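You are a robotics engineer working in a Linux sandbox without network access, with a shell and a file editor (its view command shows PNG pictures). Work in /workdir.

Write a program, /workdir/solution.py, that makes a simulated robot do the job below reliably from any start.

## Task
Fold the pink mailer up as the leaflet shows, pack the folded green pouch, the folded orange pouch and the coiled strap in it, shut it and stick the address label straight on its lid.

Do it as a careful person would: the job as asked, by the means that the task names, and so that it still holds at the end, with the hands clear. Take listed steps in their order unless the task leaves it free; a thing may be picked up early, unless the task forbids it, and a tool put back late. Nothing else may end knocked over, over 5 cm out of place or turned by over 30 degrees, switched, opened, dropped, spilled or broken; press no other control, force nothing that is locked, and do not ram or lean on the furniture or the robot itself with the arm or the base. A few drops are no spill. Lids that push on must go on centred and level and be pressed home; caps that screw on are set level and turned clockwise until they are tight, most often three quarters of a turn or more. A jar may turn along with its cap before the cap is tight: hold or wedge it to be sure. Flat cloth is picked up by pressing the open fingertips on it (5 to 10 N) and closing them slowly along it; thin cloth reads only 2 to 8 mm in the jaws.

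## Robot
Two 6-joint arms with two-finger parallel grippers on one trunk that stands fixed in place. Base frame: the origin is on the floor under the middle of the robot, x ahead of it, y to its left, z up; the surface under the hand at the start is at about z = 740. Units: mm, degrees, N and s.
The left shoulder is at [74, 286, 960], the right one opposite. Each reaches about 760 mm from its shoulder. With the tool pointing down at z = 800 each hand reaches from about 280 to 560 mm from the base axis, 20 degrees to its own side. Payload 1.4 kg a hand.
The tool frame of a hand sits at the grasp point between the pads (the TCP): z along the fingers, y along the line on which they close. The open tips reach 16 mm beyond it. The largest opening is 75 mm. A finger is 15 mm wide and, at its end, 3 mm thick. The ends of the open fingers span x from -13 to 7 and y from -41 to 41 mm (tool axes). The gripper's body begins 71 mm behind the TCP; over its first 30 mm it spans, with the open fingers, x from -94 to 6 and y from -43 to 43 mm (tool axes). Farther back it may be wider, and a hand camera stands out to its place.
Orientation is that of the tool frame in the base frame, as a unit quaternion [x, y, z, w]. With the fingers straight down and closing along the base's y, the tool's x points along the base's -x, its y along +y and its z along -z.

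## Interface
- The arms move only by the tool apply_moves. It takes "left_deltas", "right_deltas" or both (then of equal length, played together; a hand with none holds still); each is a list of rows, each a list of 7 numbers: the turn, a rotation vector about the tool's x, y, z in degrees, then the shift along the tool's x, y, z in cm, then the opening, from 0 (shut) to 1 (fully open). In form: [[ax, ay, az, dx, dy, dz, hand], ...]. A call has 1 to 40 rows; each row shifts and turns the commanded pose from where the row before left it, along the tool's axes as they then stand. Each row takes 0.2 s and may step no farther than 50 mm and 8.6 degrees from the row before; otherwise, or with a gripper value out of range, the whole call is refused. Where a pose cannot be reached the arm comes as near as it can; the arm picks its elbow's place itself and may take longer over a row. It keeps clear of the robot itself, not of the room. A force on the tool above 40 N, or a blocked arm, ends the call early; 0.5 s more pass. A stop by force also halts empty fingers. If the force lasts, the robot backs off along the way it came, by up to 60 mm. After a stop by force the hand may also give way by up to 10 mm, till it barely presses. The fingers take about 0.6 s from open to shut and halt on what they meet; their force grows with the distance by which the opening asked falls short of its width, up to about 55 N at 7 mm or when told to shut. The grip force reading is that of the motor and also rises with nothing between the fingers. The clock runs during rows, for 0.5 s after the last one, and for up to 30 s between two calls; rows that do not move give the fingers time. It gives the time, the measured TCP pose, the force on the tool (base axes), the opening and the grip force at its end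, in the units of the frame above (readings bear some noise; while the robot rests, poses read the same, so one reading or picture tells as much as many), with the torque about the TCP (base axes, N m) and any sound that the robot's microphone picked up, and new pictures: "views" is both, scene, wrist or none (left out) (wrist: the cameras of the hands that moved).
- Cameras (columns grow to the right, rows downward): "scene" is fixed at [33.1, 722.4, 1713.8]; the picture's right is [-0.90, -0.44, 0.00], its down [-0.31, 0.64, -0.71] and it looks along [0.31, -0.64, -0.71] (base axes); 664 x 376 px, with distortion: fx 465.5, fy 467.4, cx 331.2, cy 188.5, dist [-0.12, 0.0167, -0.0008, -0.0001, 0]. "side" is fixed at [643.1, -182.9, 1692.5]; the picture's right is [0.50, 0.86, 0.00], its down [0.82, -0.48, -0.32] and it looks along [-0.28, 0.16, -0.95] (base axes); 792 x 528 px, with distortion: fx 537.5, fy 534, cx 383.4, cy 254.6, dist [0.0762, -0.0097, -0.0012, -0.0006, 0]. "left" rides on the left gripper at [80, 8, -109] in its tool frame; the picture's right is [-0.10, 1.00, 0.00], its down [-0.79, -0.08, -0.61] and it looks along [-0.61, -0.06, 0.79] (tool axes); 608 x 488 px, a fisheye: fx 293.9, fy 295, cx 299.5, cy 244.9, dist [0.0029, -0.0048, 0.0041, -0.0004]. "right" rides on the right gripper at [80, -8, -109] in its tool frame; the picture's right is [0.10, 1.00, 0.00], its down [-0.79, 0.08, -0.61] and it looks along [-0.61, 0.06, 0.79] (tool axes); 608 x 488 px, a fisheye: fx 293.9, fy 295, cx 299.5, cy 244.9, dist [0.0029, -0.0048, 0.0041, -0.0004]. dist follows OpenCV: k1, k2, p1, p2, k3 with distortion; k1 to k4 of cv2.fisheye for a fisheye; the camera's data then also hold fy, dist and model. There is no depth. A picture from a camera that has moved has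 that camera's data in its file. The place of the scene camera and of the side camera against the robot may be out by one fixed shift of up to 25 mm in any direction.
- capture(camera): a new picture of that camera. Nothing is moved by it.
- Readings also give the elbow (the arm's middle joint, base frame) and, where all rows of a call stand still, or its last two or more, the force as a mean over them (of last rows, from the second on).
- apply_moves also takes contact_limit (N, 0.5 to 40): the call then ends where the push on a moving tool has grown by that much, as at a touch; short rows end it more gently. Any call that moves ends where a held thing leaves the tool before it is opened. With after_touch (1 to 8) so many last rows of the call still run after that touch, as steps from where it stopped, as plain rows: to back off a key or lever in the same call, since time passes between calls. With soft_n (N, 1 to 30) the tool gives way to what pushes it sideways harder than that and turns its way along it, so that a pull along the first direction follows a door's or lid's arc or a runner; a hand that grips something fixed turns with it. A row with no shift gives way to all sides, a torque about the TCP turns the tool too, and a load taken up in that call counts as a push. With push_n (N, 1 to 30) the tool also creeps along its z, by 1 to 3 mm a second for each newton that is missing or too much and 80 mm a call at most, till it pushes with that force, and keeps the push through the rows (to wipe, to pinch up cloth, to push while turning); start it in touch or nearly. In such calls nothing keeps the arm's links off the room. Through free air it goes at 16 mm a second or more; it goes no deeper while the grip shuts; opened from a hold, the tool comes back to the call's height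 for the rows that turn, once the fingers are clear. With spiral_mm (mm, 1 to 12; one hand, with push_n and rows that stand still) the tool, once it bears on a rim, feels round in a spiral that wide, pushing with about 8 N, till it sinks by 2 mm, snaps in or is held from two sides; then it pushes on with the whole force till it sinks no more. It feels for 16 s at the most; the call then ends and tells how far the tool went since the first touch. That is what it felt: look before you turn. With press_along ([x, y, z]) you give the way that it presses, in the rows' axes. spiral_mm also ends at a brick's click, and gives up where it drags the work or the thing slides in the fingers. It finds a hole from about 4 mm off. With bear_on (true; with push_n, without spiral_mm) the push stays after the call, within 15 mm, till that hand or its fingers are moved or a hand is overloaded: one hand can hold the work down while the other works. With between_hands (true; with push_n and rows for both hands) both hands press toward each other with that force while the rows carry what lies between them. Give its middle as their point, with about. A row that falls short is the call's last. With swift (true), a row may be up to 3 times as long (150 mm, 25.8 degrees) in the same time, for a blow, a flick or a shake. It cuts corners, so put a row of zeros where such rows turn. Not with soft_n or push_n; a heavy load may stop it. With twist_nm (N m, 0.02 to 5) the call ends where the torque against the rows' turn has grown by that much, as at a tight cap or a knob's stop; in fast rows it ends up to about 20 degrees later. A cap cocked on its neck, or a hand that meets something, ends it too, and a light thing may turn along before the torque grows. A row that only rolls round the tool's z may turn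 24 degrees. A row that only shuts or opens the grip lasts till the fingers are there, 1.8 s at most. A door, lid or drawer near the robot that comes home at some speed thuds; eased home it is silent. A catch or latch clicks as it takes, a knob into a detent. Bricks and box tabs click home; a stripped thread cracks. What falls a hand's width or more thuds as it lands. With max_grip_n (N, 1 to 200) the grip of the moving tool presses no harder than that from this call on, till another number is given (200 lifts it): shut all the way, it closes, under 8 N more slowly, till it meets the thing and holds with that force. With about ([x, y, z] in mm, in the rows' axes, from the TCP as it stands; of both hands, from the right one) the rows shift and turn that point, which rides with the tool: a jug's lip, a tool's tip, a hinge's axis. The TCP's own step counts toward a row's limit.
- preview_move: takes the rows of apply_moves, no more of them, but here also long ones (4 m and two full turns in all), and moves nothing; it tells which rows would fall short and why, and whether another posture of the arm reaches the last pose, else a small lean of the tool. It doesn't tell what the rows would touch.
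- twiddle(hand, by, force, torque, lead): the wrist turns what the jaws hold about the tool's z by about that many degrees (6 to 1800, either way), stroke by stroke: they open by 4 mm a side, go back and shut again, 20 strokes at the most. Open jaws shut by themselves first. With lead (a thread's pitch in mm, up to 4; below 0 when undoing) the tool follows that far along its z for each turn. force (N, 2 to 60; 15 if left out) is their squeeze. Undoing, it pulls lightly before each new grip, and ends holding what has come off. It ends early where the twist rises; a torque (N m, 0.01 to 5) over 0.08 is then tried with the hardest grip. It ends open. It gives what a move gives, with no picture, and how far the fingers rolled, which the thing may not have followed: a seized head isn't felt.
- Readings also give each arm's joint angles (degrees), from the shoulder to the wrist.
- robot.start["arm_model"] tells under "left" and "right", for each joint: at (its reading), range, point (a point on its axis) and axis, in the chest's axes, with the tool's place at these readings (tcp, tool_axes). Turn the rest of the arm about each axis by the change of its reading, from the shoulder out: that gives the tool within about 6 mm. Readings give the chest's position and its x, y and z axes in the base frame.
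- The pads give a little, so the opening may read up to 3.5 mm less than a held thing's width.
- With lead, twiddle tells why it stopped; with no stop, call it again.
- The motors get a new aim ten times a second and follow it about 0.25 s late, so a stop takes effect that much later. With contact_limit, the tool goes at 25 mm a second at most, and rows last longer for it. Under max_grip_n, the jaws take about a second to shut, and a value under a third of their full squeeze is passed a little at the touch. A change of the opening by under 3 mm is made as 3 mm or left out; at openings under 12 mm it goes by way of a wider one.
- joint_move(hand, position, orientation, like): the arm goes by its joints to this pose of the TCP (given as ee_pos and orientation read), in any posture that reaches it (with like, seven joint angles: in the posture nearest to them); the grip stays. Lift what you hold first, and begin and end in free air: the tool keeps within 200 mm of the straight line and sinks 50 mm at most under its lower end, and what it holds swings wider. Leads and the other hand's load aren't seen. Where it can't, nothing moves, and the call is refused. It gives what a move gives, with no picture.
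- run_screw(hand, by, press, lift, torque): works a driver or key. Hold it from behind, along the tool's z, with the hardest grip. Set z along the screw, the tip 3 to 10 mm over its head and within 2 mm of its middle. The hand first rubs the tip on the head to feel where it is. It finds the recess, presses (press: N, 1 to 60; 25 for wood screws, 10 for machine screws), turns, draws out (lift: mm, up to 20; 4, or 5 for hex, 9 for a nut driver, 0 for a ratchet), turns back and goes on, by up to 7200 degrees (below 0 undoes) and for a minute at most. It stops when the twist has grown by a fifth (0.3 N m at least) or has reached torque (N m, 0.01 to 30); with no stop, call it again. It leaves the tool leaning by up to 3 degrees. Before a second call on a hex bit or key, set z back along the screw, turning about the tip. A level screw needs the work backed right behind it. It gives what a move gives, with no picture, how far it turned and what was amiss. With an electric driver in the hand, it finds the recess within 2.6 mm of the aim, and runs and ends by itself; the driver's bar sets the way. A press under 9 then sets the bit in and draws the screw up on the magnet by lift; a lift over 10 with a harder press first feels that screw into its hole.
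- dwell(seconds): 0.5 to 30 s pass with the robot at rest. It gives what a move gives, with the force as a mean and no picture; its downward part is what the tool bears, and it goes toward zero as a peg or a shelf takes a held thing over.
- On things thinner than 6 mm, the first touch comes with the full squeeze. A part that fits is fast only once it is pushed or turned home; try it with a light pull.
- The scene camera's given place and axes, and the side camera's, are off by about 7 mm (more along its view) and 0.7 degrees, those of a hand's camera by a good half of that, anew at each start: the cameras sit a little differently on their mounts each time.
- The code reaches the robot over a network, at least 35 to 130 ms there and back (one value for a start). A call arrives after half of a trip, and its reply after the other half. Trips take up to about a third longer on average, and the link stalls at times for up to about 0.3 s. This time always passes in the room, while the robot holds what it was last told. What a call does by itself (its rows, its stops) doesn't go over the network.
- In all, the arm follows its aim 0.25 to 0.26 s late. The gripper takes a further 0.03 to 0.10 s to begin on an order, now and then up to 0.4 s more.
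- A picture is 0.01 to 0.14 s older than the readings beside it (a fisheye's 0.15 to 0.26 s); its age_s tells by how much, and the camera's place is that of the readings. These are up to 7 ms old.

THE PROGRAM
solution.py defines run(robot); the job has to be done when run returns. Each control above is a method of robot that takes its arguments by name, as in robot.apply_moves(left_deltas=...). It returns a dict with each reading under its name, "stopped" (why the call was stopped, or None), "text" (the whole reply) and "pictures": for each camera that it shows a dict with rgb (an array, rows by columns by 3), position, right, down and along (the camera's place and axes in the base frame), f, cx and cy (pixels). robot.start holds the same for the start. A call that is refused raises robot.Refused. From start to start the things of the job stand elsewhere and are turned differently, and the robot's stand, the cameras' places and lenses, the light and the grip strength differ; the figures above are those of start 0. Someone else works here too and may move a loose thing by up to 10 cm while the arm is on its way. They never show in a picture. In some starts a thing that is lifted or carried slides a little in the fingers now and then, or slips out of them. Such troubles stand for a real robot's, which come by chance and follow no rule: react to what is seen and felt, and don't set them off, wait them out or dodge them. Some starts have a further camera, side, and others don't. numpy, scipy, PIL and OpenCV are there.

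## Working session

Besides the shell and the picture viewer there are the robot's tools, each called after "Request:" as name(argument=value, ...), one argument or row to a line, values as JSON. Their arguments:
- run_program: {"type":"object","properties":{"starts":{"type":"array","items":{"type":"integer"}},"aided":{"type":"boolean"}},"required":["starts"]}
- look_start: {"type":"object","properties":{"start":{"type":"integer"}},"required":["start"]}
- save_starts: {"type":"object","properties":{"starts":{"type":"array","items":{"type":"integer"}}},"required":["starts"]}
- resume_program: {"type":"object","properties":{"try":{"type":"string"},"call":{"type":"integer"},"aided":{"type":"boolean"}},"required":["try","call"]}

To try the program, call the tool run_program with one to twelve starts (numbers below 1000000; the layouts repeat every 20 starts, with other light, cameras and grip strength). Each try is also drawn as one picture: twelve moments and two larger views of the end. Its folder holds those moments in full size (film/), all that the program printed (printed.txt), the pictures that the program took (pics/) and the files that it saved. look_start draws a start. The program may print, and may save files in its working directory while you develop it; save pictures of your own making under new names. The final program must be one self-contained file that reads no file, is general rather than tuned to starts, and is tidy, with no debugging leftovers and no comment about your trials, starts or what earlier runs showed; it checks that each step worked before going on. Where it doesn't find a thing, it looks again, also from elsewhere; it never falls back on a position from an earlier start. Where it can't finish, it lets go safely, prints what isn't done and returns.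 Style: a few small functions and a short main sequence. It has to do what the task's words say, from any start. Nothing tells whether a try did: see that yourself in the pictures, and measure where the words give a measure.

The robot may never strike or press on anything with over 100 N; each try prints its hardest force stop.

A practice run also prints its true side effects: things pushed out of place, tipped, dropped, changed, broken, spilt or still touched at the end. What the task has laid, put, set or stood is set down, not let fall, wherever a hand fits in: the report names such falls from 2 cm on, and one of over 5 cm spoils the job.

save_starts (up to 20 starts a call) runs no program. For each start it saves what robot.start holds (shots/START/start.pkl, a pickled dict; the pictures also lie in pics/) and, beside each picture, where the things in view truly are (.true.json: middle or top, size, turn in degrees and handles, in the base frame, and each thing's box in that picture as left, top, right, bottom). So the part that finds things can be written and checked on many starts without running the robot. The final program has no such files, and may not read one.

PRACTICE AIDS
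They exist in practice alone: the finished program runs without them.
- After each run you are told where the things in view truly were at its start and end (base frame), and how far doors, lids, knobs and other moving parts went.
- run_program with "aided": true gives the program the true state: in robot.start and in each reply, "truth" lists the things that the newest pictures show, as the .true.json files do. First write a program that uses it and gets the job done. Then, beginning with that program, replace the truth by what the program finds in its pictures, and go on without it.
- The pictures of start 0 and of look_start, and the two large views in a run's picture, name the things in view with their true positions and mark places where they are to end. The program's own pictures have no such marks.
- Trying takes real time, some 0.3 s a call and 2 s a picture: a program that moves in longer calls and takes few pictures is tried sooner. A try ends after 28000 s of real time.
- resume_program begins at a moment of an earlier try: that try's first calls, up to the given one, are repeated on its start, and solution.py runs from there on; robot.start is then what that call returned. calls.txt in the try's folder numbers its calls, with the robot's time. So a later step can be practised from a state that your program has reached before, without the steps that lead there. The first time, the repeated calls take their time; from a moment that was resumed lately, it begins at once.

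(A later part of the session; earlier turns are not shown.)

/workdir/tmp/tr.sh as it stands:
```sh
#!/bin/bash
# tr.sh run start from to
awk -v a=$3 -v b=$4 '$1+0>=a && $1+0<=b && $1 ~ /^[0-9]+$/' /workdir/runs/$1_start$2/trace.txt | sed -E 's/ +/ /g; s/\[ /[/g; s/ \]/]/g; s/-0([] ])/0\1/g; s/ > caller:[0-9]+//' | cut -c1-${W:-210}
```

```bash
cd /workdir; cat src/a_base.py src/c_job.py
```

```text
"""Fold the pink mailer, pack the pouches and the strap in it, shut it and label it.

Lengths are mm, angles degrees, forces N. The mailer's frame has its origin under the middle
of the base, u along the front wall to the right, v toward the lid and z up. Way points are
written for the right hand (side 1) and mirrored for the left one (side -1).
"""
import itertools
import re
from collections import namedtuple

import cv2
import numpy as np

TABLE = 740.0
CARD = 2.7
RIGHT, LEFT = 1, -1
FRONT, BACK = -1, 1
X, Y, Z = np.eye(3)
OUT, NEAR = X, -Y
TIP = np.array([0.0, 0.0, 16.0])

Way = namedtuple("Way", "pose gap load")
NO_LOAD = np.zeros(6)


class Trouble(Exception):
    """A step did not go as it should."""


# ---------------------------------------------------------------- geometry

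def unit(v):
    return np.asarray(v, float) / np.linalg.norm(v)


def polar(angle):
    return np.array([np.cos(np.radians(angle)), np.sin(np.radians(angle))])


def rot(axis, angle):
    return cv2.Rodrigues(axis * np.radians(angle))[0]


def rotvec(R):
    sine = np.array([R[2, 1] - R[1, 2], R[0, 2] - R[2, 0], R[1, 0] - R[0, 1]]) / 2
    if np.linalg.norm(sine) < 1e-3 and np.trace(R) > 0:
        return np.degrees(sine)
    return np.degrees(cv2.Rodrigues(np.ascontiguousarray(R))[0].ravel())


def pose(R=np.eye(3), p=(0, 0, 0)):
    T = np.eye(4)
    T[:3, :3], T[:3, 3] = R, p
    return T


def inv(T):
    return pose(T[:3, :3].T, -T[:3, :3].T @ T[:3, 3])


def place(T, points):
    return np.asarray(points, float) @ T[:3, :3].T + T[:3, 3]


def hinge(point, axis, angle):
    R = rot(axis, angle)
    return pose(R, point - R @ point)


def nudge(x):
    """The pose made of a shift x[:3] and a rotation vector x[3:6]."""
    return pose(rot(x[3:6], 1), x[:3])


def blend(A, B, t):
    R = A[:3, :3] @ rot(rotvec(A[:3, :3].T @ B[:3, :3]), t)
    return pose(R, A[:3, 3] * (1 - t) + B[:3, 3] * t)


def apart(A, B):
    """Distance and angle between two poses."""
    return np.linalg.norm(A[:3, 3] - B[:3, 3]), np.linalg.norm(rotvec(A[:3, :3].T @ B[:3, :3]))


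def flat(x, y, yaw, z=TABLE):
    return pose(rot(Z, yaw), (x, y, z))


def yaw_of(T):
    return np.degrees(np.arctan2(T[1, 0], T[0, 0]))


def aim(along, camera):
    """Tool axes with the fingers along one direction and the camera's side toward another."""
    z = unit(along)
    x = unit(camera - z * np.dot(camera, z))
    return np.column_stack([x, np.cross(z, x), z])


def lean(inward, forward=0):
    """Finger direction that leans toward -u and toward +v by these angles."""
    return unit([-np.tan(np.radians(inward)), np.tan(np.radians(forward)), -1])


def slant(angle, bearing):
    """Finger direction that leans by an angle, toward -u at bearing 0 and toward +v at 90."""
    c, s = polar(angle)
    return np.array([-s * polar(bearing)[0], s * polar(bearing)[1], -c])


def rectangle(u0, u1, v0, v1):
    return [(u0, v0), (u1, v0), (u1, v1), (u0, v1)]


def rim(corners, step, z=0.0):
    """Points all round a polygon."""
    corners = np.array(corners, float)
    points = np.vstack([np.linspace(a, b, int(np.linalg.norm(b - a) / step) + 1, endpoint=False)
                        for a, b in zip(corners, np.roll(corners, -1, 0))])
    return np.column_stack([points, np.full(len(points), z)])


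def regress(errors, x, prior, sigma, tolerance):
    """One Gauss-Newton step that discounts errors beyond the tolerance."""
    now = errors(x)
    J = np.column_stack([(errors(x + step) - now) / 0.01 for step in np.eye(len(x)) * 0.01])
    change = np.zeros(len(x))
    for widen in (4, 2, 1, 1, 1):
        weighted = J.T / (1 + ((now + J @ change) / (tolerance * widen)) ** 2) ** 2
        change = -np.linalg.solve(weighted @ J + np.diag(sigma ** -2.0), weighted @ now + (x - prior) / sigma ** 2)
    return x + change, now + J @ change


# ---------------------------------------------------------------- the mailer

def mirrored(half):
    return half + [(-u, v) for u, v in half[::-1]]


def mailer_panels():
    """Each panel of the flat blank: its parent, a point on its crease, the crease's axis, its corners."""
    ear = [(92.4, 59.5), (140, 59.5), (144, 63.5), (144, 99.5), (120, 113), (92.4, 115)]
    wing = [(85, 121), (97.5, 123.5), (109, 131), (120, 142.5), (135.7, 165), (135.7, 202), (85, 220)]
    panels = {
        "base": (None, (0, 0), X, rectangle(-95.7, 95.7, -56.6, 56.6)),
        "front": ("base", (0, -56.6), -X, mirrored([(3, -107), (7, -109.5), (10, -116.6), (93.5, -116.6), (93.5, -56.6)])),
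        "back": ("base", (0, 56.6), X, rectangle(-93.5, 93.5, 56.6, 117.3)),
        "lid": ("back", (0, 117.3), X, rectangle(-85, 85, 117.3, 227.1)),
        "tuck": ("lid", (0, 227.1), X, mirrored([(80, 227.1), (80, 260), (78, 269), (74, 275.5), (68, 279.5), (60, 281)])),
    }
    for s in (RIGHT, LEFT):
        for name, parent, crease, corners in (
                ("outer", "base", 95.7, rectangle(95.7, 156.8, -57.6, 57.6)),
                ("top", ("outer", s), 156.8, rectangle(156.8, 163.6, -53, 53)),
                ("inner", ("top", s), 163.6, [(163.6, -53), (222, -50.3), (222, 50.3), (163.6, 53)]),
                ("front ear", "front", 92.4, [(u, -v) for u, v in ear]),
                ("back ear", "back", 92.4, ear),
                ("wing", "lid", 85, wing)):
            panels[name, s] = (parent, (s * crease, 0), -s * Y, [(s * u, v) for u, v in corners])
    return panels


PANELS = mailer_panels()
RIMS = {name: rim(panel[3], 8, CARD / 2) for name, panel in PANELS.items()}
CREASES = list(PANELS)[1:]
FLAT = dict.fromkeys(CREASES, 0.0)
WALL = {FRONT: "front", BACK: "back"}
WALL_FOOT = np.array([56.6, CARD / 2])
LID_HINGE = np.array([56.6, 62.1])
LID_LENGTH = 109.8


def panel_frames(angles):
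    frames = {"base": np.eye(4)}
    for name in CREASES:
        parent, (u, v), axis, _ = PANELS[name]
        frames[name] = frames[parent]
        if angles[name]:
            frames[name] = frames[parent] @ hinge(np.array([u, v, CARD / 2]), axis, angles[name])
    return frames


def panel_rims(angles):
    frames = panel_frames(angles)
    return [place(frames[name], RIMS[name]) for name in PANELS]


# ---------------------------------------------------------------- the arms

JOINTS = [0, 1, 3, 4, 5, 6]
STRAIGHT_ELBOW = 15.0
GIVE = 57.3 / np.array([72, 72, 68, 10.3, 10.5, 10])
LINK_MASS = np.array([1.3, 1.0, 0.4, 0.35, 0.7])
# An arm's errors: joint offsets, tool pose, base pose, sag of five joints under their own weight.
ERROR_MEAN = np.r_[np.zeros(18), 0.05, 0, 0.6, 0.5, 0]
ERROR_SIGMA = np.array([2.0] * 6 + [3] * 3 + [0.5] * 3 + [3] * 3 + [1] * 3 + [0.1, 0.1, 0.5, 0.5, 0.5])


def read_pose(reading, name):
    q = unit(reading[name + "_orientation"])
    K = np.cross(np.eye(3), q[:3])
    return pose(np.eye(3) + 2 * q[3] * K + 2 * K @ K, reading[name + "_ee_pos"])


def camera_pose(picture):
    u, _, v = np.linalg.svd(np.column_stack([picture["right"], picture["down"], picture["along"]]))
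    return pose(u @ v, picture["position"])


def block(*choices):
    return list(itertools.product(*choices))


def hand_parts(gap):
    """Convex parts of a hand in its tool frame; the camera comes last."""
    parts = []
    for s in (1, -1):
        ends = [block((-7, 7), (s * gap / 2, s * (gap / 2 + 3)), (16,)),
                block((-33, 7), (s * gap / 2, s * (gap / 2 + 7)), (-9,)),
                block((-94, 7), (s * gap / 2, s * (gap / 2 + 28)), (-50, -70))]
        parts += [ends[0] + ends[1], ends[1] + ends[2]]
    return parts + [block((-94, 7), (-50, 50), (-62, -105)), block((-80, -8), (-40, 40), (-105, -200)),
                    block((0, 105), (-25, 25), (-100, -135))]


class Arm:
    """One arm's kinematics, its errors as far as they are known, and what it was last told."""

    def __init__(self, start, side):
        self.side, self.name = side, "right" if side == RIGHT else "left"
        model = start["arm_model"][self.name]
        chest = pose(np.array(start["chest axes"]).T, start["chest position"])
        self.zero, self.limits = np.array(model["at"])[JOINTS], np.array(model["range"])[JOINTS]
        self.limits[2, 0] = STRAIGHT_ELBOW
        self.points = place(chest, np.array(model["point"])[JOINTS])
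        self.axes = np.array([unit(chest[:3, :3] @ model["axis"][j]) for j in JOINTS])
        self.tool = self.command = read_pose(start, self.name)
        self.mount = self.camera = inv(self.tool) @ camera_pose(start["pictures"][self.name])
        self.errors = ERROR_MEAN
        self.joints = self.zero
        self.gap = min(75.0, start[self.name + "_finger_gap"])
        self.goal = Way(self.true_pose(), self.gap, NO_LOAD)

    def forward(self, q):
        """The tool's pose, and a point on each joint's axis with its direction."""
        T, points, axes = np.eye(4), [], []
        for point, axis, angle in zip(self.points, self.axes, q - self.zero):
            points.append(place(T, point))
            axes.append(T[:3, :3] @ axis)
            T = T @ hinge(point, axis, angle)
        return T @ self.tool, np.array(points), np.array(axes)

    def inverse(self, T, q=None):
        """Joint angles for a pose, and how far they stay from their limits (below 0: out of reach)."""
        if q is None:
            wrist = place(T, (-44, 0, -166)) - self.points[0]
            q = np.array([self.side * np.degrees(np.arctan2(wrist[1], wrist[0])), 30, 90, 50, 90, 0])
            q[5] = self.side * rotvec(self.forward(q)[0][:3, :3].T @ T[:3, :3])[2]
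        weight = np.array([1, 1, 1, 3, 3, 3.0])
        for _ in range(25):
            now, points, axes = self.forward(q)
            error = np.r_[T[:3, 3] - now[:3, 3], rotvec(T[:3, :3] @ now[:3, :3].T)] * weight
            if np.abs(error).max() < 0.05:
                break
            J = np.vstack([np.radians(np.cross(axes, now[:3, 3] - points)).T, axes.T]) * weight[:, None]
            step = np.linalg.solve(J.T @ J + 0.05 * np.eye(6), J.T @ error)
            q = q + step * min(1, 20 / np.abs(step).max())
            q[2] = max(q[2], STRAIGHT_ELBOW + 2)
        margin = np.minimum(q - self.limits[:, 0], self.limits[:, 1] - q).min()
        return q, margin if np.abs(error).max() < 1 else -99

    def weight_torques(self, q):
        T, points, axes = self.forward(q)
        centres = np.vstack([(points[1:4] + points[2:5]) / 2, points[5], place(T, (-40, 0, -100))])
        levers = np.array([LINK_MASS[j:] @ (centres[j:] - points[j + 1]) for j in range(5)]) / 1000
        return np.r_[0, (axes[1:] * np.cross(levers, -9.81 * Z)).sum(1)]

    @staticmethod
    def base_error(errors):
        centre = pose(p=(350, 0, TABLE))
        return centre @ nudge(errors[12:18]) @ inv(centre)

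    def true_pose(self, q=None, errors=None, torques=None):
        """Where the tool really is when the joints read q."""
        q = self.joints if q is None else q
        errors = self.errors if errors is None else errors
        torques = self.weight_torques(q) if torques is None else torques
        bent = q + errors[:6] + np.r_[0, errors[18:]] * torques
        return self.base_error(errors) @ self.forward(bent)[0] @ nudge(errors[6:12])

    def joints_for(self, way, q):
        """The joint angles to ask for, so that the soft arm is at the way point and bears its load."""
        bent = self.inverse(inv(self.base_error(self.errors)) @ way.pose @ inv(nudge(self.errors[6:12])), q)[0]
        q = bent - self.errors[:6]
        q = q - np.r_[0, self.errors[18:]] * self.weight_torques(q)
        if way.load.any():
            _, points, axes = self.forward(bent)
            give = GIVE * (axes * (np.cross((way.pose[:3, 3] - points) / 1000, way.load[:3]) + way.load[3:])).sum(1)
            q = q + give / max(1, np.abs(give).max() / 12.8, np.linalg.norm(give @ axes) / 26)
        return q

    def nearest(self, q):
        """The pose of these joint angles; beyond their limits, the most like it with the fingertips in place."""
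        want, (low, high) = self.forward(q)[0], (self.limits + (1.5, -1.5)).T
        free, q = (low < q) & (q < high), np.clip(q, low, high)
        for _ in range(0 if free.all() else 5):
            now, points, axes = self.forward(q)
            error = np.r_[place(want, TIP) - place(now, TIP), 0.3 * rotvec(want[:3, :3] @ now[:3, :3].T)]
            J = np.vstack([np.radians(np.cross(axes, place(now, TIP) - points)).T, 0.3 * axes.T]) * free
            q = np.clip(q + np.linalg.solve(J.T @ J + 0.02 * np.eye(6), J.T @ error), low, high)
        return self.forward(q)[0]

    def reaches(self, way, margin=8):
        """Whether the hand can take this way point, clear of the trunk."""
        x, _, z = place(way.pose, np.vstack(hand_parts(way.gap))).T
        return (x > np.where(z < 855, 168, 125)).all() and self.inverse(way.pose)[1] > margin

    def solids(self, gap):
        """Convex parts of the hand, the wrist and the forearm, where they are now."""
        T = self.true_pose()
        _, points, _ = self.forward(self.joints)
        cube = np.array(block((-1, 1), (-1, 1), (-1, 1)))
        links = [np.vstack([a + 42 * cube, b + 42 * cube])
                 for a, b in ((points[2], points[3]), (points[3], place(T, (-44, 0, -175))))]
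        return links + [place(T, part) for part in hand_parts(gap)]


# ---------------------------------------------------------------- moving and looking

def wrench(T, force, point=TIP):
    """A force at a point of the hand, as force and torque about the tool."""
    return np.r_[force, np.cross(T[:3, :3] @ point / 1000, force)]


def unloaded(way):
    return way._replace(load=NO_LOAD)


def raised(way, height):
    return way._replace(pose=pose(p=height * Z) @ way.pose, load=NO_LOAD)


def withdrawn(way, distance):
    return way._replace(pose=way.pose @ pose(p=-distance * Z), load=NO_LOAD)


class Job:
    """The robot, and all that is known about the things on the table."""

    def __init__(self, robot):
        self.robot, self.reading = robot, robot.start
        self.arms = {s: Arm(robot.start, s) for s in (RIGHT, LEFT)}
        self.box, self.angles, self.fixed = None, dict(FLAT), set()
        self.sightings, self.views, self.things = [], [], {}
        self.done, self.clicks = set(), 0
        self.table = self.stations = None

    def call(self, control, **arguments):
        try:
            reply = getattr(self.robot, control)(**arguments)
        except self.robot.Refused as refusal:
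            raise Trouble(f"{control} was refused: {refusal}")
        self.reading = {**self.reading, **reply}
        self.clicks += sum(line.count("click") for line in reply["text"].split("\n") if line.startswith("heard"))
        for arm in self.arms.values():
            rough = np.array(self.reading[arm.name + "_joint angles"])[JOINTS]
            arm.joints = arm.inverse(read_pose(self.reading, arm.name), rough)[0]
        return reply

    def gap(self, s):
        return self.reading[self.arms[s].name + "_finger_gap"]

    def tip(self, s):
        """Where the fingertips are in the mailer's frame, mirrored for the left hand."""
< truncated lines 375-395 >
...gs.items():
                    arm = self.arms[s]
                    arm.goal = Way(blend(a.pose, b.pose, t), a.gap + (b.gap - a.gap) * t, a.load + (b.load - a.load) * t)
                    joints[s] = arm.joints_for(arm.goal, joints[s])
                    aims[-1][s] = arm.nearest(joints[s]), arm.goal.gap
        self.play(aims, options)

    def bridge(self, aims):
        """Put aims in between wherever one row cannot get from one to the next."""
        last, rows = {s: arm.command for s, arm in self.arms.items()}, []
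        for aimed in aims:
            count = int(max(np.divide(apart(last[s], T), (48, 8.4)).max() for s, (T, _) in aimed.items())) + 1
            rows += [{s: (blend(last[s], T, k / count), gap) for s, (T, gap) in aimed.items()} for k in range(1, count + 1)]
            last.update({s: T for s, (T, _) in aimed.items()})
        return rows

    def play(self, aims, options):
        """Send the aims as rows; go on after a harmless stop or a row that fell short."""
        hitches = 0
        while aims:
            aims, rows = self.bridge(aims), {}
            for aimed in aims[:40]:
                for s, (T, gap) in aimed.items():
                    arm = self.arms[s]
                    step, arm.command, arm.gap = inv(arm.command) @ T, T, gap
                    row = [*rotvec(step[:3, :3]), *step[:3, 3] / 10, np.clip(gap / 75, 0, 1)]
                    rows.setdefault(arm.name + "_deltas", []).append([float(x) for x in row])
            reply = self.call("apply_moves", **rows, **options)
            fault = re.search(r"(?:stopped in|out of reach[^\n]*?) row (\d+)", reply["text"])
            if not fault and not reply["stopped"]:
                aims = aims[40:]
                continue
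            wanted = {s: (arm.command, arm.gap) for s, arm in self.arms.items()}
            for s, arm in self.arms.items():
                if reply["stopped"]:
                    arm.command = read_pose(self.reading, arm.name)
                elif s in aims[0] and not self.take_bearings(arm):
                    arm.command = aims[int(fault.group(1)) - 1][s][0]
            hitches += 1
            if not fault or hitches > 6 or reply["stopped"] and "left the tool" not in reply["stopped"]:
                raise Trouble(reply["stopped"] or "a pose is out of reach")
            row = int(fault.group(1)) - 1 if reply["stopped"] else int(fault.group(1)) + hitches - 1
            aims = [{**wanted, **aimed} if reply["stopped"] else aimed for aimed in aims[row:] or aims[-1:] * (hitches < 2)]

    def take_bearings(self, arm):
        """Make the measured pose the commanded one, if the robot allows it."""
        measured = read_pose(self.reading, arm.name)
        try:
            self.call("joint_move", hand=arm.name, position=list(self.reading[arm.name + "_ee_pos"]),
                      orientation=list(self.reading[arm.name + "_orientation"]),
                      like=list(self.reading[arm.name + "_joint angles"]))
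        except Trouble:
            return False
        arm.command = measured
        return True

    def go(self, s, *ways, **options):
        self.move({s: ways}, **options)

    def travel(self, s, way, **options):
        """Go to a way point in free air, turning the way that the joints can follow."""
        arm = self.arms[s]
        start, end = arm.inverse(arm.goal.pose, arm.joints)[0], arm.inverse(way.pose)[0]
        between = [pose(arm.forward(start + (end - start) * t)[0][:3, :3], blend(arm.goal.pose, way.pose, t)[:3, 3])
                   for t in ((1 / 3, 2 / 3) if apart(arm.goal.pose, way.pose)[1] > 60 else ())]
        self.go(s, *[Way(T, way.gap, NO_LOAD) for T in between], way, speed=220, spin=41, **options)

    def push(self, s, ways, speed=50, share=1.0, spin=35):
        """Move one hand while the other, which holds the mailer down, takes up the sideways push."""
        holder = self.arms[-s].goal

        def counter(way):
            side = -share * way.load[:2]
            side = side * min(1, 6 / (np.linalg.norm(side) + 1e-6))
            return holder._replace(load=wrench(holder.pose, np.r_[side, holder.load[2]]))

        self.move({s: ways, -s: [counter(way) for way in ways]}, speed, spin)

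    def catch_up(self, *sides):
        """Push sideways a little harder till the fingertips have made up what friction held them back."""
        for _ in range(4):
            lags = {s: (place(self.arms[s].goal.pose, TIP) - place(self.arms[s].true_pose(), TIP)) * (1, 1, 0) for s in sides}
            if max(np.linalg.norm(lag) for lag in lags.values()) < 7:
                return
            goals = {s: self.arms[s].goal for s in sides}
            self.move({s: [goal._replace(load=goal.load + wrench(goal.pose, 1.5 * lags[s] / max(np.linalg.norm(lags[s]), 10)))] * 2
                       for s, goal in goals.items()})

    def wait(self, seconds, s=RIGHT):
        self.go(s, *[self.arms[s].goal] * int(seconds * 5))

    def view(self, s):
        """A picture from a hand's camera, once the arm has come to rest."""
        arm, other = self.arms[s], self.arms[-s]
        for _ in range(8):
            before = arm.true_pose()
            self.wait(0.2, s)
            if np.divide(apart(before, arm.true_pose()), (1.2, 0.25)).max() < 1:
                break
        picture = self.call("capture", camera=arm.name)["pictures"][arm.name]
        return View(picture, arm.true_pose() @ arm.camera, arm.solids(self.gap(s))[2:-2] + other.solids(self.gap(-s)))

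    def fixed_views(self):
        solids = [part for s, arm in self.arms.items() for part in arm.solids(self.gap(s))]
        pictures = [self.call("capture", camera=name)["pictures"][name]
                    for name in ("scene", "side") if name in self.robot.start["pictures"]]
        return [View(picture, camera_pose(picture), solids) for picture in pictures]

    def rest_way(self, s):
        """Beside the mailer, out of the other hand's way, with the camera on it."""
        x, y = self.box[:2, 3]
        v = max(min(0, 310 - x), -70)
        along = slant(35, np.degrees(np.arctan2(20 - v, 170)))
        return self.way(s, (175, v, 140), along, -along * (1, 1, 0), frame=flat(x, y, -90))

    def rest(self, s):
        way = self.rest_way(s)
        distance, angle = apart(self.arms[s].goal.pose, way.pose)
        if distance > 25 or angle > 10:
            self.travel(s, way, max_grip_n=200)

    def look(self, s, unsure=None):
        """From the hand's place of rest, measure where the mailer is and how far its creases are folded."""
        unsure = unsure or {}
        wider = {n: (a - 30, a + 30) for n, a in self.angles.items() if a and n not in self.fixed}
        for side, steps, swing in ((s, ((8, 2), (3, 1)), unsure), (s, ((28, 4), (12, 1), (5, 1)), {**wider, **unsure}),
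                                   (-s, ((28, 4), (12, 1), (5, 1)), {**wider, **unsure})):
            if side != s and self.arms[side].goal.load.any():
                break
            self.rest(side)
            view = self.view(side)
            box, angles = search_mailer(view, self.box, self.angles, swing, steps)
            loose = [n for n in CREASES if (angles[n] or n in swing) and n not in self.fixed]
            _, box, angles, count, share = fit_outline(view, box, angles, loose, (1.0, 0.25), 20.0, (10, 6, 4, 3))
            if count > 50 and share > 0.6:
                self.box, self.angles = box, angles
                return
        raise Trouble("the mailer is not seen clearly")

    def let_go(self):
        """Unload both hands, free what they pinch and draw them back from the work."""
        for s, arm in self.arms.items():
            arm.goal = Way(arm.true_pose(), arm.gap, NO_LOAD)
        for s, arm in sorted(self.arms.items(), key=lambda item: -item[1].goal.pose[2, 3]):
            self.take_bearings(arm)
            if self.box is None or apart(arm.goal.pose, self.rest_way(s).pose)[0] < 30:
                continue
            loose = arm.goal._replace(gap=min(75, self.gap(s) + 12) if self.gap(s) > 1.5 else 0)
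            self.go(s, loose, loose, loose, withdrawn(loose, 50), speed=60, max_grip_n=200)
            u, v, z = self.tip(s)
            self.go(s, raised(arm.goal, max(0, 125 - z)), speed=80)
            if v > 35 and u < 190:
                self.go(s, arm.goal._replace(pose=pose(p=s * (190 - u) * self.box[:3, 0]) @ arm.goal.pose), speed=80)
            self.rest(s)


def until(job, what, done, step, *arguments, tries=3):
    """Do a step till it has worked; after trouble, let go and look anew."""
    for _ in range(tries):
        if done():
            return
        try:
            step(job, *arguments)
        except Trouble as trouble:
            print(f"{what}: {trouble}")
            job.let_go()
            job.look(RIGHT, {n: (a - 60, a + 60) for n, a in job.angles.items() if a and n not in job.fixed})
    if not done():
        raise Trouble(f"could not {what}")


# ---------------------------------------------------------------- getting to know the table

def park(job, s):
    job.travel(s, job.way(s, (400, 0, 210), -Z, gap=75, frame=flat(310, 0, -90)))


def viewpoints(job, s, count):
    """Varied way points from which the camera sees the flat blank behind the open fingers."""
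    arm, random, ways = job.arms[s], np.random.default_rng(len(job.sightings)), []
    sight = unit(TIP - arm.mount[:3, 3])
    for roll in np.linspace(95, -25, count):
        for attempt in range(200):
            target = place(job.box, (random.uniform(-70, 70), random.uniform(0, 150), 0))
            bearing = np.degrees(np.arctan2(*(target - arm.points[0])[1::-1]))
            R = (rot(Z, bearing) @ rot(Y, random.uniform(-45, 8)) @ rot(X, random.uniform(-30, 30))
                 @ rot(Z, s * (roll + random.uniform(-1, 1) * attempt / 2)) @ np.diag([-1.0, 1, -1]))
            ray = R @ sight
            tip = target - ray * random.uniform(95, 170) / max(-ray[2], 0.01)
            way = Way(pose(R, tip - R @ TIP), 75, NO_LOAD)
            hand = place(way.pose, np.vstack(hand_parts(75)))
            if ray[2] < -0.5 and hand[:, 0].max() < 560 and (s * hand[:, 1]).max() < 270 and arm.reaches(way):
                ways.append(way)
                break
    return ways


def solve_errors(job, sightings):
    """Both arms' errors and the blank's places that explain the sightings best; also how far each is off."""
    arms, size = list(job.arms.values()), len(ERROR_MEAN)
    places = {key: box for _, _, _, key, box in sightings}
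    torques = [job.arms[s].weight_torques(q) for s, q, *_ in sightings]

    def errors(x):
        own = dict(zip(job.arms, x[:2 * size].reshape(2, -1)))
        boxes = {key: box @ flat(*d, 0) for (key, box), d in zip(places.items(), x[2 * size:].reshape(-1, 3))}
        misses = [inv(boxes[key] @ eye @ inv(job.arms[s].camera)) @ job.arms[s].true_pose(q, own[s], torque)
                  for (s, q, eye, key, _), torque in zip(sightings, torques)]
        return np.concatenate([np.r_[miss[:3, 3], 4 * rotvec(miss[:3, :3])] for miss in misses])

    prior = np.r_[ERROR_MEAN, ERROR_MEAN, np.zeros(3 * len(places))]
    sigma = np.r_[ERROR_SIGMA, ERROR_SIGMA, np.full(3 * len(places), 50.0)]
    x = prior
    for tolerance in (50, 10, 4):
        x, left = regress(errors, x, prior, sigma, tolerance)
    for arm, own in zip(arms, x[:2 * size].reshape(2, -1)):
        arm.errors = own
        arm.goal = arm.goal._replace(pose=arm.true_pose())
    job.box = list(places.values())[-1] @ flat(*x[-3:], 0)
    return np.abs(left).reshape(-1, 6).max(1)


def calibrate(job):
    """Learn the arms' errors from pictures of the flat blank, which has to lie still meanwhile."""
    for _ in range(3):
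        sightings, views, key = [], [], job.reading["time_s"]
        for s, count in ((RIGHT, 5), (LEFT, 5), (RIGHT, 1)):
            park(job, -s)
            for way in viewpoints(job, s, count):
                job.travel(s, way)
                view = job.view(s)
                box, _ = search_mailer(view, job.box, FLAT, {}, ((30, 4), (14, 1), (6, 1)))
                eye, box, _, agree, share = fit_outline(view, box, FLAT, [], (15.0, 4.0), 0.01, (28, 20, 12, 8, 5, 4))
                if agree > 60 and share > 0.75:
                    job.box = box
                    sightings.append((s, job.arms[s].joints, inv(box) @ eye, key, box))
                    views.append(view)
        if min(sum(s == side for s, *_ in sightings) for side in job.arms) < 3:
            continue
        job.views = job.views[-20:] + list(zip(views, sightings))
        for s, arm in job.arms.items():
            arm.camera = find_mount(arm, [view for view, sighting in job.views if sighting[0] == s])
        if solve_errors(job, job.sightings + sightings)[-len(sightings):].max() < 6:
            job.sightings += sightings
            for view, (s, q, *_) in job.views:
                view.camera = job.arms[s].true_pose(q) @ job.arms[s].camera
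            return
    raise Trouble("could not measure the blank")


def overview(job, s, offsets, x=400):
    """Pictures of the table from high up on the hand's own side."""
    views = []
    for u in offsets:
        job.travel(s, job.way(s, (u, 0, 230), lean(np.interp(u, (20, 220), (16, 0)), 12), (0.85, -0.5, 0), gap=75, frame=flat(x, 0, -90)), max_grip_n=200)
        views.append(job.view(s))
    return views


def locate(job, name, views=()):
    """Find a thing anywhere on the table: in these views, else in new ones from elsewhere."""
    s = LEFT if name == "label" else RIGHT
    for more in (lambda: views, lambda: overview(job, s, (240, 420), 440), job.fixed_views, lambda: overview(job, s, (560, 330), 340)):
        seen = more()
        score, where = find_exactly(name, seen, flat(450, -300 * s, 0), 400) if seen else (0, None)
        if score > 0.4:
            job.things[name] = where
            return
    raise Trouble(f"could not find the {name}")


def survey(job):
    """Find the blank, calibrate on it, then find the other things and the free part of the table."""
    views = [View(picture, camera_pose(picture)) for picture in job.robot.start["pictures"].values()]
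    for s in sorted(job.arms, key=lambda s: s * job.arms[s].goal.pose[1, 3]):
        park(job, s)
    score, job.box = find("mailer", views + job.fixed_views(), flat(380, 0, 0), 320, 8)
    if score < 0.25:
        score, job.box = find("mailer", overview(job, RIGHT, (100, 300)), flat(380, 0, 0), 320, 8)
    if score < 0.25:
        raise Trouble("could not find the mailer")
    calibrate(job)
    seen = {}
    for s, offsets in ((RIGHT, (20, 220, 420, 600)), (LEFT, (200, 400))):
        seen[s] = overview(job, s, offsets)
        park(job, s)
    for name in (*ITEMS, "label"):
        locate(job, name, seen[LEFT if name == "label" else RIGHT])
    job.table = Table(seen[RIGHT] + seen[LEFT] + [view for view, _ in job.views], job.box, job.things)
```

```bash
cd /workdir; cat src/devtail.py; cat src/build.sh; cat tmp/t2.sh tmp/lg.sh tmp/sub.py; ls runs/073_start3 | head -30
```

```text
import functools, glob, os, pickle, sys, time, traceback, types

np.set_printoptions(precision=1, suppress=True, linewidth=250)
LOG, TRACE = open("log.txt", "w", buffering=1), open("trace.txt", "w", buffering=1)
D = types.SimpleNamespace(calls=0, truth={}, fresh={}, depth=0, job=None, stage=0, last={}, shown={})
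FINE = True
TRUE_NAMES = {"green pouch": "folded green pouch", "orange pouch": "folded orange pouch", "strap": "coiled strap", "label": "address label", "mailer": "pink mailer"}


def log(*a):
    line = f"{D.calls:3d} {D.job.reading['time_s']:5.0f} " + " " * D.depth + " ".join(map(str, a))
    print(line, file=LOG); print(line, file=TRACE)


def tname(n):
    n = n.replace('pink mailer ', ''); s = 1 if n.startswith('right ') else -1 if n.startswith('left ') else 0
    if s:
        n = n.split(' ', 1)[1]
        return ({'outer wall': 'outer', 'wall top': 'top', 'inner wall': 'inner', 'lid wing': 'wing'}.get(n, n), s)
    return {'front wall': 'front', 'back wall': 'back', 'tuck flap': 'tuck'}.get(n, n)


def short(k):
    if isinstance(k, tuple):
        return "RL"[k[1] < 0] + {'outer': 'out', 'inner': 'inn', 'front ear': 'fe', 'back ear': 'be'}.get(k[0], k[0])
    return k


def true_angles(T):
    return {tname(n): t['now'] for n, t in T.items() if 'now' in t and tname(n) in FLAT}


def true_frame(name):
    t = D.truth.get(TRUE_NAMES[name])
    return t and flat(*t['centre'][:2], t['yaw'])


def xyy(T):
    return f"({T[0,3]:.0f},{T[1,3]:.0f},{yaw_of(T):.0f})"


def state():
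    job, A, fresh = D.job, true_angles(D.truth), true_angles(D.fresh)
    M = true_frame("mailer")
    text = xyy(job.box) + (" err" + xyy(inv(M) @ job.box) if M is not None else "")
    for k in CREASES:
        e, t = job.angles[k], fresh.get(k)
        now = (round(e / 3), None if t is None else round(t / 3))
        if (abs(e) > 1 or t and abs(t) > 1) and (D.shown.get(k) != now) and not (k in job.fixed and (t is None or abs(t - e) < 5)):
            text += f" {short(k)}={e:.0f}" + ("" if t is None or abs(t - e) < 3 else f"[{t:.0f}]")
        D.shown[k] = now
    return text


def wrap(owner, name):
    def deco(f):
        old = owner[name] if isinstance(owner, dict) else getattr(owner, name)
        new = functools.wraps(old)(lambda *a, **k: f(old, *a, **k))
        owner.__setitem__(name, new) if isinstance(owner, dict) else setattr(owner, name, new)
    return deco


def caller():
    names = [f"{f.name}:{f.lineno}" for f in traceback.extract_stack() if f.name not in ("caller", "<lambda>", "_", "call", "play", "move", "go", "push", "step_log")]
    return ">".join(names[-2:]) if names[-1].split(":")[0] in ("travel", "wait", "hold", "release", "curl", "uncurl", "grab", "ungrab") else names[-1]


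@wrap(Job, "call")
def _(old, job, control, **k):
    D.calls += 1
    try:
        r = old(job, control, **k)
    except Trouble:
        D.calls -= 1
        raise
    D.fresh = {t['name']: t for t in r.get('truth') or []}
    D.truth.update(D.fresh)
    extra = [l[:230] for l in r['text'].split('\n') if l and not l.startswith(('time_s', 'left_', 'right_', 'chest', 'left joints allow', 'right joints allow', 'stops so far'))]
    if extra and control == "apply_moves":
        log("..", caller(), extra)
    if control == "apply_moves" and job.box is not None:
        text = f"{D.calls:3d} {r['time_s']:5.0f}      > {caller()}"
        for s, arm in job.arms.items():
            if arm.name + "_deltas" in k:
                T, G = inv(job.box) @ arm.true_pose(), inv(job.box) @ arm.goal.pose
                text += (f" | {arm.name[0]} {place(T, TIP).round()} e{(place(T, TIP) - place(G, TIP)).round()} {apart(T, G)[1]:.0f}d"
                         f" F{(job.box[:3, :3].T @ r[arm.name + '_ft_force']).round()} g{r[arm.name + '_finger_gap']}")
        now = {short(k): round(a, 1) if short(k)[1:] in ("top", "inn", "out") and "roll" in caller() + "_" and FINE else round(a) for k, a in true_angles(D.fresh).items()}
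        m = D.fresh.get("pink mailer")
        if m:
            now["box"] = (round(m['centre'][0]), round(m['centre'][1]), round(m['yaw']), round(m['tilt']))
        text += " | " + " ".join(f"{k}={v}" for k, v in now.items() if D.last.get(k, 0) != v)
        D.last.update(now)
        print(text.replace(". ", " ").replace(".]", "]").replace("  ", " "), file=TRACE)
    return r


def keep(view, tag):
    job = D.job
    picture = {k: v for k, v in view.picture.items() if k != "rgb"}
    cv2.imwrite(f"v{D.calls:03d}_{tag}.jpg", view.picture["rgb"][..., ::-1], [cv2.IMWRITE_JPEG_QUALITY, 95, cv2.IMWRITE_JPEG_SAMPLING_FACTOR, cv2.IMWRITE_JPEG_SAMPLING_FACTOR_444])
    pickle.dump(dict(picture=picture, camera=view.camera, clear=np.packbits(view.clear), box=job.box, angles=job.angles, fixed=job.fixed,
                     truth=D.truth, things=job.things, where=caller()), open(f"v{D.calls:03d}_{tag}.pkl", "wb"))


@wrap(Job, "view")
def _(old, job, s):
    view = old(job, s)
    keep(view, job.arms[s].name)
    return view


@wrap(Job, "look")
def _(old, job, *a, **k):
    old(job, *a, **k)
    log("look", state())


@wrap(Job, "let_go")
def _(old, job):
    for name, view in zip(("scene", "side"), job.fixed_views()):
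        keep(view, name)
    old(job)


@wrap(globals(), "fit_outline")
def _(old, *a):
    out = old(*a)
    (log if out[4] < 0.7 or out[3] < 61 else lambda *a: print(*a, file=TRACE))("fit", out[3], round(out[4], 2), xyy(out[1]))
    return out


@wrap(globals(), "solve_errors")
def _(old, job, sightings):
    out = old(job, sightings)
    log("solve", out[-11:], state(), *[(arm.camera @ inv(arm.mount))[:3, 3] for arm in job.arms.values()])
    return out


@wrap(globals(), "find")
def _(old, name, views, plane, radius, step, *a):
    score, T = old(name, views, plane, radius, step, *a)
    M = true_frame(name)
    D.found = f"{name} {score:.2f} {xyy(T)}" + ("" if M is None else " err" + xyy(inv(M) @ T))
    if radius > 10:
        (log if name in ("mailer", "label") or radius > 200 or score < 0.45 else lambda *a: print(*a, file=TRACE))("find", D.found)
    else:
        print("fine", D.found, file=TRACE)
    return score, T


@wrap(globals(), "choose_stations")
def _(old, job):
    old(job)
    log("stations", *map(xyy, job.stations))


@wrap(globals(), "pick")
def _(old, *a):
    frame, grip = old(*a)
    log("picked", D.found, xyy(frame), tuple(grip), D.job.gap(RIGHT))
    return frame, grip


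def save():
    robot, D.job.robot = D.job.robot, None
    D.job.reading = {k: v for k, v in D.job.reading.items() if k != "pictures"}
    pickle.dump((D.job, D.stage, D.truth), open(f"state{D.calls:03d}.pkl", "wb"))
    D.job.robot = robot


def step_log(old, job, *a, **k):
    if D.depth == 0:
        save()
    log(old.__name__.upper(), *[x for x in a if isinstance(x, (int, str))])
    D.depth += 1
    try:
        return old(job, *a, **k)
    except Trouble as trouble:
        log("TROUBLE", trouble)
        raise
    finally:
        D.depth -= 1


for _name in DEV_STEPS if "DEV_STEPS" in globals() else """calibrate set_aside slide_blank curl_side lift_back bend_back shove lift_front bend_front fold_ears prop_side roll_side seat_side
        pack_item fold_wing crease_tuck bend_tuck shut_lid push_mailer stick_label""".split():
    if _name in globals():
        wrap(globals(), _name)(step_log)


def staged(k, stage):
    @functools.wraps(stage)
    def go(job):
        D.stage = k
        save()
        if stage.__name__ == STOP:
            raise Trouble("dev stop")
        stage(job)
    return go


_module = sys.modules["sol"] = types.ModuleType("sol")
_module.__dict__.update(globals())
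for _class in (Job, Arm, View, Table, Way):
    _class.__module__ = "sol"
STAGES = tuple(staged(k, stage) for k, stage in enumerate(STAGES))
_run, _Job = run, Job


def run(robot):
    global Job, STAGES
    start = int(re.search(r"start(\d+)", os.getcwd()).group(1))
    if "arm_model" in robot.start and robot.start["time_s"] < 0.05:
        pickle.dump(robot.start, open("start.pkl", "wb"))
        D.job = _Job(robot)
        D.truth.update({t['name']: t for t in robot.start.get('truth') or []})
    else:
        for name in sorted(glob.glob(f"/workdir/runs/*_start{start}/log.txt"))[::-1]:
            calls = [int(w[0]) for w in map(str.split, open(name)) if len(w) > 2 and w[0].isdigit() and w[1].isdigit() and abs(int(w[1]) - robot.start["time_s"]) < 2]
            files = [name[:-7] + f"state{c:03d}.pkl" for c in set(calls)]
            files = [f for f in files if os.path.exists(f) and np.allclose(pickle.load(open(f, "rb"))[0].reading["right_ee_pos"], robot.start["right_ee_pos"], atol=0.6)]
            if files:
                break
        D.calls = int(files[0][-7:-4])
        D.job, D.stage, D.truth = pickle.load(open(files[0], "rb"))
        first = pickle.load(open(name[:-7] + "start.pkl", "rb"))
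        pickle.dump(first, open("start.pkl", "wb"))
        robot.start["pictures"] = first["pictures"]
        D.job.robot, STAGES = robot, STAGES[D.stage:]
    Job = lambda robot: D.job
    t0 = time.process_time()
    try:
        _run(robot)
    except SystemExit:
        pass
    except Exception:
        log(traceback.format_exc())
        print("CRASH", traceback.format_exc()[-300:])
    log("END cpu", round(time.process_time() - t0), state() if D.job.box is not None else "")
#!/bin/sh
# build.sh [dev [RESUME [STOP]]] -> solution.py
cd /workdir/src; cat a_base.py b_vision.py c_job.py d_place.py e_fold.py f_close.py > main.py
if [ "$1" = dev ]; then (cat main.py; echo; echo "RESUME = ${2:-None}; STOP = '$3'"; cat devtail.py) > ../solution.py; else cp main.py ../solution.py; fi
#!/bin/bash
# t2.sh run start from to : trace without travel lines
W=${W:-175} /workdir/tmp/tr.sh "$@" | grep -v "rest:\|view:\|travel\|let_go\|release:\|hold:1[0-9]*[$H] \| \.\. \|^[0-9]* [0-9]* fit" | cut -d' ' -f1,3- | sed -E 's/> //; s/ g0.0//g; s/ \| *$//; s/ 0d / /g; s/[a-z_]+:[0-9]+>//'
#!/bin/bash
# lg.sh run from S... : condensed logs
R=$1; F=$2; shift; shift
for S in "$@"; do echo "== $S"; awk -v a=$F '$1+0>=a || $1 !~ /^[0-9]+$/' /workdir/runs/${R}_start$S/log.txt | grep -v "find .*pouch 0.[5-9]\|find strap 0.[5-9]\|find label 0.[5-9]\|CALIBRATE\|find mailer 0.[5-9]" | sed -E 's/ +/ /g; s/ \(the readings are from after the stop\)//; s/; the commanded pose is now the measured one//; s/, approached as far as the arm can: row [0-9]+//; s/ \(1 is at the shoulder\)//; s/(solve \[[^]]*\]).*/\1/; s/^ //' | awk '{ if ($3 ~ /^[A-Z_]+$/ && $3!="END" && $3!="TROUBLE") {printf "%s", (p?"\n":""); p=1; printf "%s", $0} else if (p && $3=="look") {$1="";$2="";$3=""; print " ->" $0; p=0} else {if (p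) print ""; p=0; print}} END{print ""}' | sed -E 's/ +/ /g' | cut -c1-${W:-200}; done
def sub(f,a,b,n=1):
    f=f if '/' in f else '/workdir/src/'+{x[0]:x for x in ('a_base.py','b_vision.py','c_job.py','d_place.py','e_fold.py','f_close.py')}.get(f,f)
    s=open(f).read(); assert s.count(a)>=1,(f,a); assert n==0 or s.count(a)==1,('many',f,a); open(f,'w').write(s.replace(a,b))
calls.txt
film
film.png
log.txt
pics
printed.txt
solution.py
start.pkl
state000.pkl
state004.pkl
state065.pkl
state077.pkl
state089.pkl
state107.pkl
state120.pkl
state134.pkl
state175.pkl
state185.pkl
state195.pkl
state215.pkl
state232.pkl
state239.pkl
state260.pkl
state277.pkl
state298.pkl
state319.pkl
state363.pkl
state390.pkl
state417.pkl
trace.txt
```

```bash
cd /workdir; sed -n 44,72p src/c_job.py; grep -c SystemExit solution.py; tmp/lg.sh 073 280 3 4 1
```

```text
    def gap(self, s):
        return self.reading[self.arms[s].name + "_finger_gap"]

    def tip(self, s):
        """Where the fingertips are in the mailer's frame, mirrored for the left hand."""
        return place(inv(self.box) @ self.arms[s].true_pose(), TIP) * (s, 1, 1)

    def way(self, s, point, along, camera=NEAR, gap=0, force=(0, 0, 0), pad=None, depth=0, share=1, frame=None):
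        """A way point with the fingertips at a point; with pad, the one fingertip on that side."""
        frame, mirror = self.box if frame is None else frame, np.array([s, 1.0, 1.0])
        R, tip = aim(mirror * along, mirror * camera), TIP - depth * Z
        if pad is not None:
            tip = tip + Y * gap / 2 * np.sign(R[:, 1] @ (mirror * pad))
        T = frame @ pose(R, mirror * point - R @ tip)
        return Way(T, gap, wrench(T, frame[:3, :3] @ (mirror * force), tip * (1, share, 1)))

    def move(self, routes, speed=150, spin=38, **options):
        """Take one or both hands through their way points."""
        aims, joints = [], {s: self.arms[s].joints for s in routes}
        for ways in zip(*routes.values()):
            legs = {s: (self.arms[s].goal, way) for s, way in zip(routes, ways)}
            count = int(np.ceil(max(max(*np.divide(apart(a.pose, b.pose), (speed / 5, spin / 5)),
                                        np.linalg.norm(b.load[:3] - a.load[:3]) / 3, 0.5) for a, b in legs.values()) - 1e-6))
            for t in np.arange(1, count + 1) / count:
                aims.append({})
                for s, (a, b) in legs.items():
                    arm = self.arms[s]
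                    arm.goal = Way(blend(a.pose, b.pose, t), a.gap + (b.gap - a.gap) * t, a.load + (b.load - a.load) * t)
                    joints[s] = arm.joints_for(arm.goal, joints[s])
2
== 3
298 475 look (395,5,-86) err(6,-12,-0) front=80 back=79 Rinn=14[9] Rfe=86 Rbe=86
298 475 FOLD_EARS -1 -> (398,9,-87) err(1,-9,-1) front=83 Rinn=12[9] Rfe=85 Lbe=-14
319 518 look (397,10,-87) err(0,-10,-1) Linn=14[8] Lfe=86 Lbe=86[83]
319 518 ROLL_SIDE -1
319 518 PROP_SIDE -1 -> (397,14,-87) err(-3,-10,-1) Rinn=16[9] Lout=44[40] Ltop=-3[1] Linn=9
354 592 SEAT_SIDE -1 -> (399,9,-87) err(1,-9,-1) front=89 back=87 Rinn=12[9] Lout=58[51] Ltop=65[52] Linn=45[60] Lbe=86
363 607 ROLL_SIDE -1
378 638 .. roll_side:1608 ['stopped in row 9 (right hand): the force on the tool passed its limit at 40 N']
378 638 TROUBLE stopped in row 9 (right hand): the force on the tool passed its limit at 40 N
390 653 look (411,-13,-89) err(3,-12,-0) front=85 back=82 Rinn=8 Rbe=50[82] Lout=75[51] Ltop=64[37] Linn=45[64]
390 653 ROLL_SIDE -1
408 690 SEAT_SIDE -1 -> (418,-7,-93) err(-7,-10,-0) front=87 back=94 Rinn=12[9] Rbe=50 Lout=47[41] Ltop=40[63] Linn=45[38] Lbe=84 Lwing=0
417 705 ROLL_SIDE -1
428 727 .. roll_side:1608 ['stopped in row 8 (right hand): the force on the tool passed its limit at 40 N']
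428 727 TROUBLE stopped in row 8 (right hand): the force on the tool passed its limit at 40 N
440 742 look (423,-36,-96) err(6,-11,-0) back=87 Rinn=9 Rbe=41[82] Lout=69[50] Ltop=38[31] Linn=43[61]
447 748 END cpu 15 (423,-36,-96) err(6,-11,-0)

== 4
291 494 look (381,16,-82) err(6,-3,-2) back=69 Linn=16 Lfe=86 Lbe=86
291 494 ROLL_SIDE -1
291 494 PROP_SIDE -1 -> (382,18,-81) err(5,-1,-1) Lout=40 Linn=15
326 572 SEAT_SIDE -1 -> (383,16,-80) err(6,1,-1) front=92 back=88 Lout=50 Ltop=56[35] Linn=46[79] Lfe=85
335 588 ROLL_SIDE -1
343 603 .. roll_side:1605>travel:734 ["left hand out of reach (row 12: the arm would meet the robot's body; short by 5.0 mm and 6.0 degrees)"]
345 604 .. roll_side:1605>travel:734 ["left hand out of reach (row 1: the arm would meet the robot's body; short by 6.0 mm and 7.0 degrees)"]
347 606 .. roll_side:1605>travel:734 ["left hand out of reach (row 1: the arm would meet the robot's body; short by 7.0 mm and 7.0 degrees)"]
349 608 .. roll_side:1605>travel:734 ["left hand out of reach (row 1: the arm would meet the robot's body; short by 7.0 mm and 7.0 degrees)"]
351 609 .. roll_side:1605>travel:734 ["left hand out of reach (row 1: the arm would meet the robot's body; short by 7.0 mm and 7.0 degrees)"]
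353 611 .. roll_side:1605>travel:734 ["left hand out of reach (row 1: the arm would meet the robot's body; short by 7.0 mm and 7.0 degrees)"]
355 613 .. roll_side:1605>travel:734 ["left hand out of reach (row 1: the arm would meet the robot's body; short by 9.0 mm and 8.0 degrees)"]
356 614 TROUBLE a pose is out of reach
369 628 look (381,16,-81) err(6,-1,-2) front=81 back=89 Lout=99[50] Ltop=54[35] Lfe=85
369 628 ROLL_SIDE -1
384 659 SEAT_SIDE -1 -> (367,19,-77) err(2,-5,-3) front=96 back=82 Lout=94[52] Ltop=52[34] Lfe=82
393 675 ROLL_SIDE -1
412 716 .. roll_side:1614 ["left hand out of reach (row 11: the arm would meet the robot's body; short by 14.0 mm and 0.0 degrees)"]
414 718 .. roll_side:1614 ["left hand out of reach (row 1: the arm would meet the robot's body; short by 10.0 mm and 2.0 degrees)"]
415 719 SEAT_SIDE -1
425 735 fit 82 0.67 (355,20,-76)
425 735 look (355,20,-76) err(-2,-9,-8) front=103 back=86 Rinn=14[8] Ltop=49[35]
429 738 END cpu 14 (355,20,-76) err(-2,-9,-8)

== 1
280 471 look (397,6,-83) err(12,0,-1) back=69 Rinn=18 Lfe=-50[84] Lbe=86[83]
280 471 FOLD_EARS -1 -> (396,6,-83) err(12,-0,-1)
296 498 look (396,6,-83) err(12,-1,-1) front=82 Lfe=86[90]
296 498 ROLL_SIDE -1
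296 498 PROP_SIDE -1 -> (396,7,-82) err(12,-1,-0) front=84 Rfe=85 Lout=40 Linn=13
331 573 SEAT_SIDE -1 -> (395,8,-83) err(9,-3,-1) back=88 Lout=90 Ltop=45[70] Linn=45[107] Lbe=86[90]
340 588 ROLL_SIDE -1
354 615 .. roll_side:1613 ['heard: click, click']
360 625 look (396,9,-83) err(9,-3,-2) front=88 back=90
360 625 ROLL_SIDE 1
360 625 PROP_SIDE 1 -> (393,6,-84) err(12,-6,-3) front=90 Rout=38 Rtop=3 Rinn=19
391 690 SEAT_SIDE 1 -> (393,1,-85) err(15,-6,-3) Rout=31[50] Rtop=66[36] Rinn=46[78]
400 705 ROLL_SIDE 1
414 734 SEAT_SIDE 1
423 749 fit 25 0.25 (351,-14,-63)
425 750 fit 52 0.43 (299,-78,-56)
428 752 fit 12 0.16 (280,-137,-68)
428 752 TROUBLE the mailer is not seen clearly
434 755 fit 13 0.16 (374,-23,-80)
436 756 fit 49 0.44 (305,-85,-54)
438 757 fit 29 0.36 (323,-145,-57)
442 759 END cpu 15 (393,1,-85) err(6,171,-51) front=89 back=91[86] lid=0[-8] Rout=31[64] Rtop=66[-13] Rinn=46[129] Rbe=86[99] Rwing=0
```

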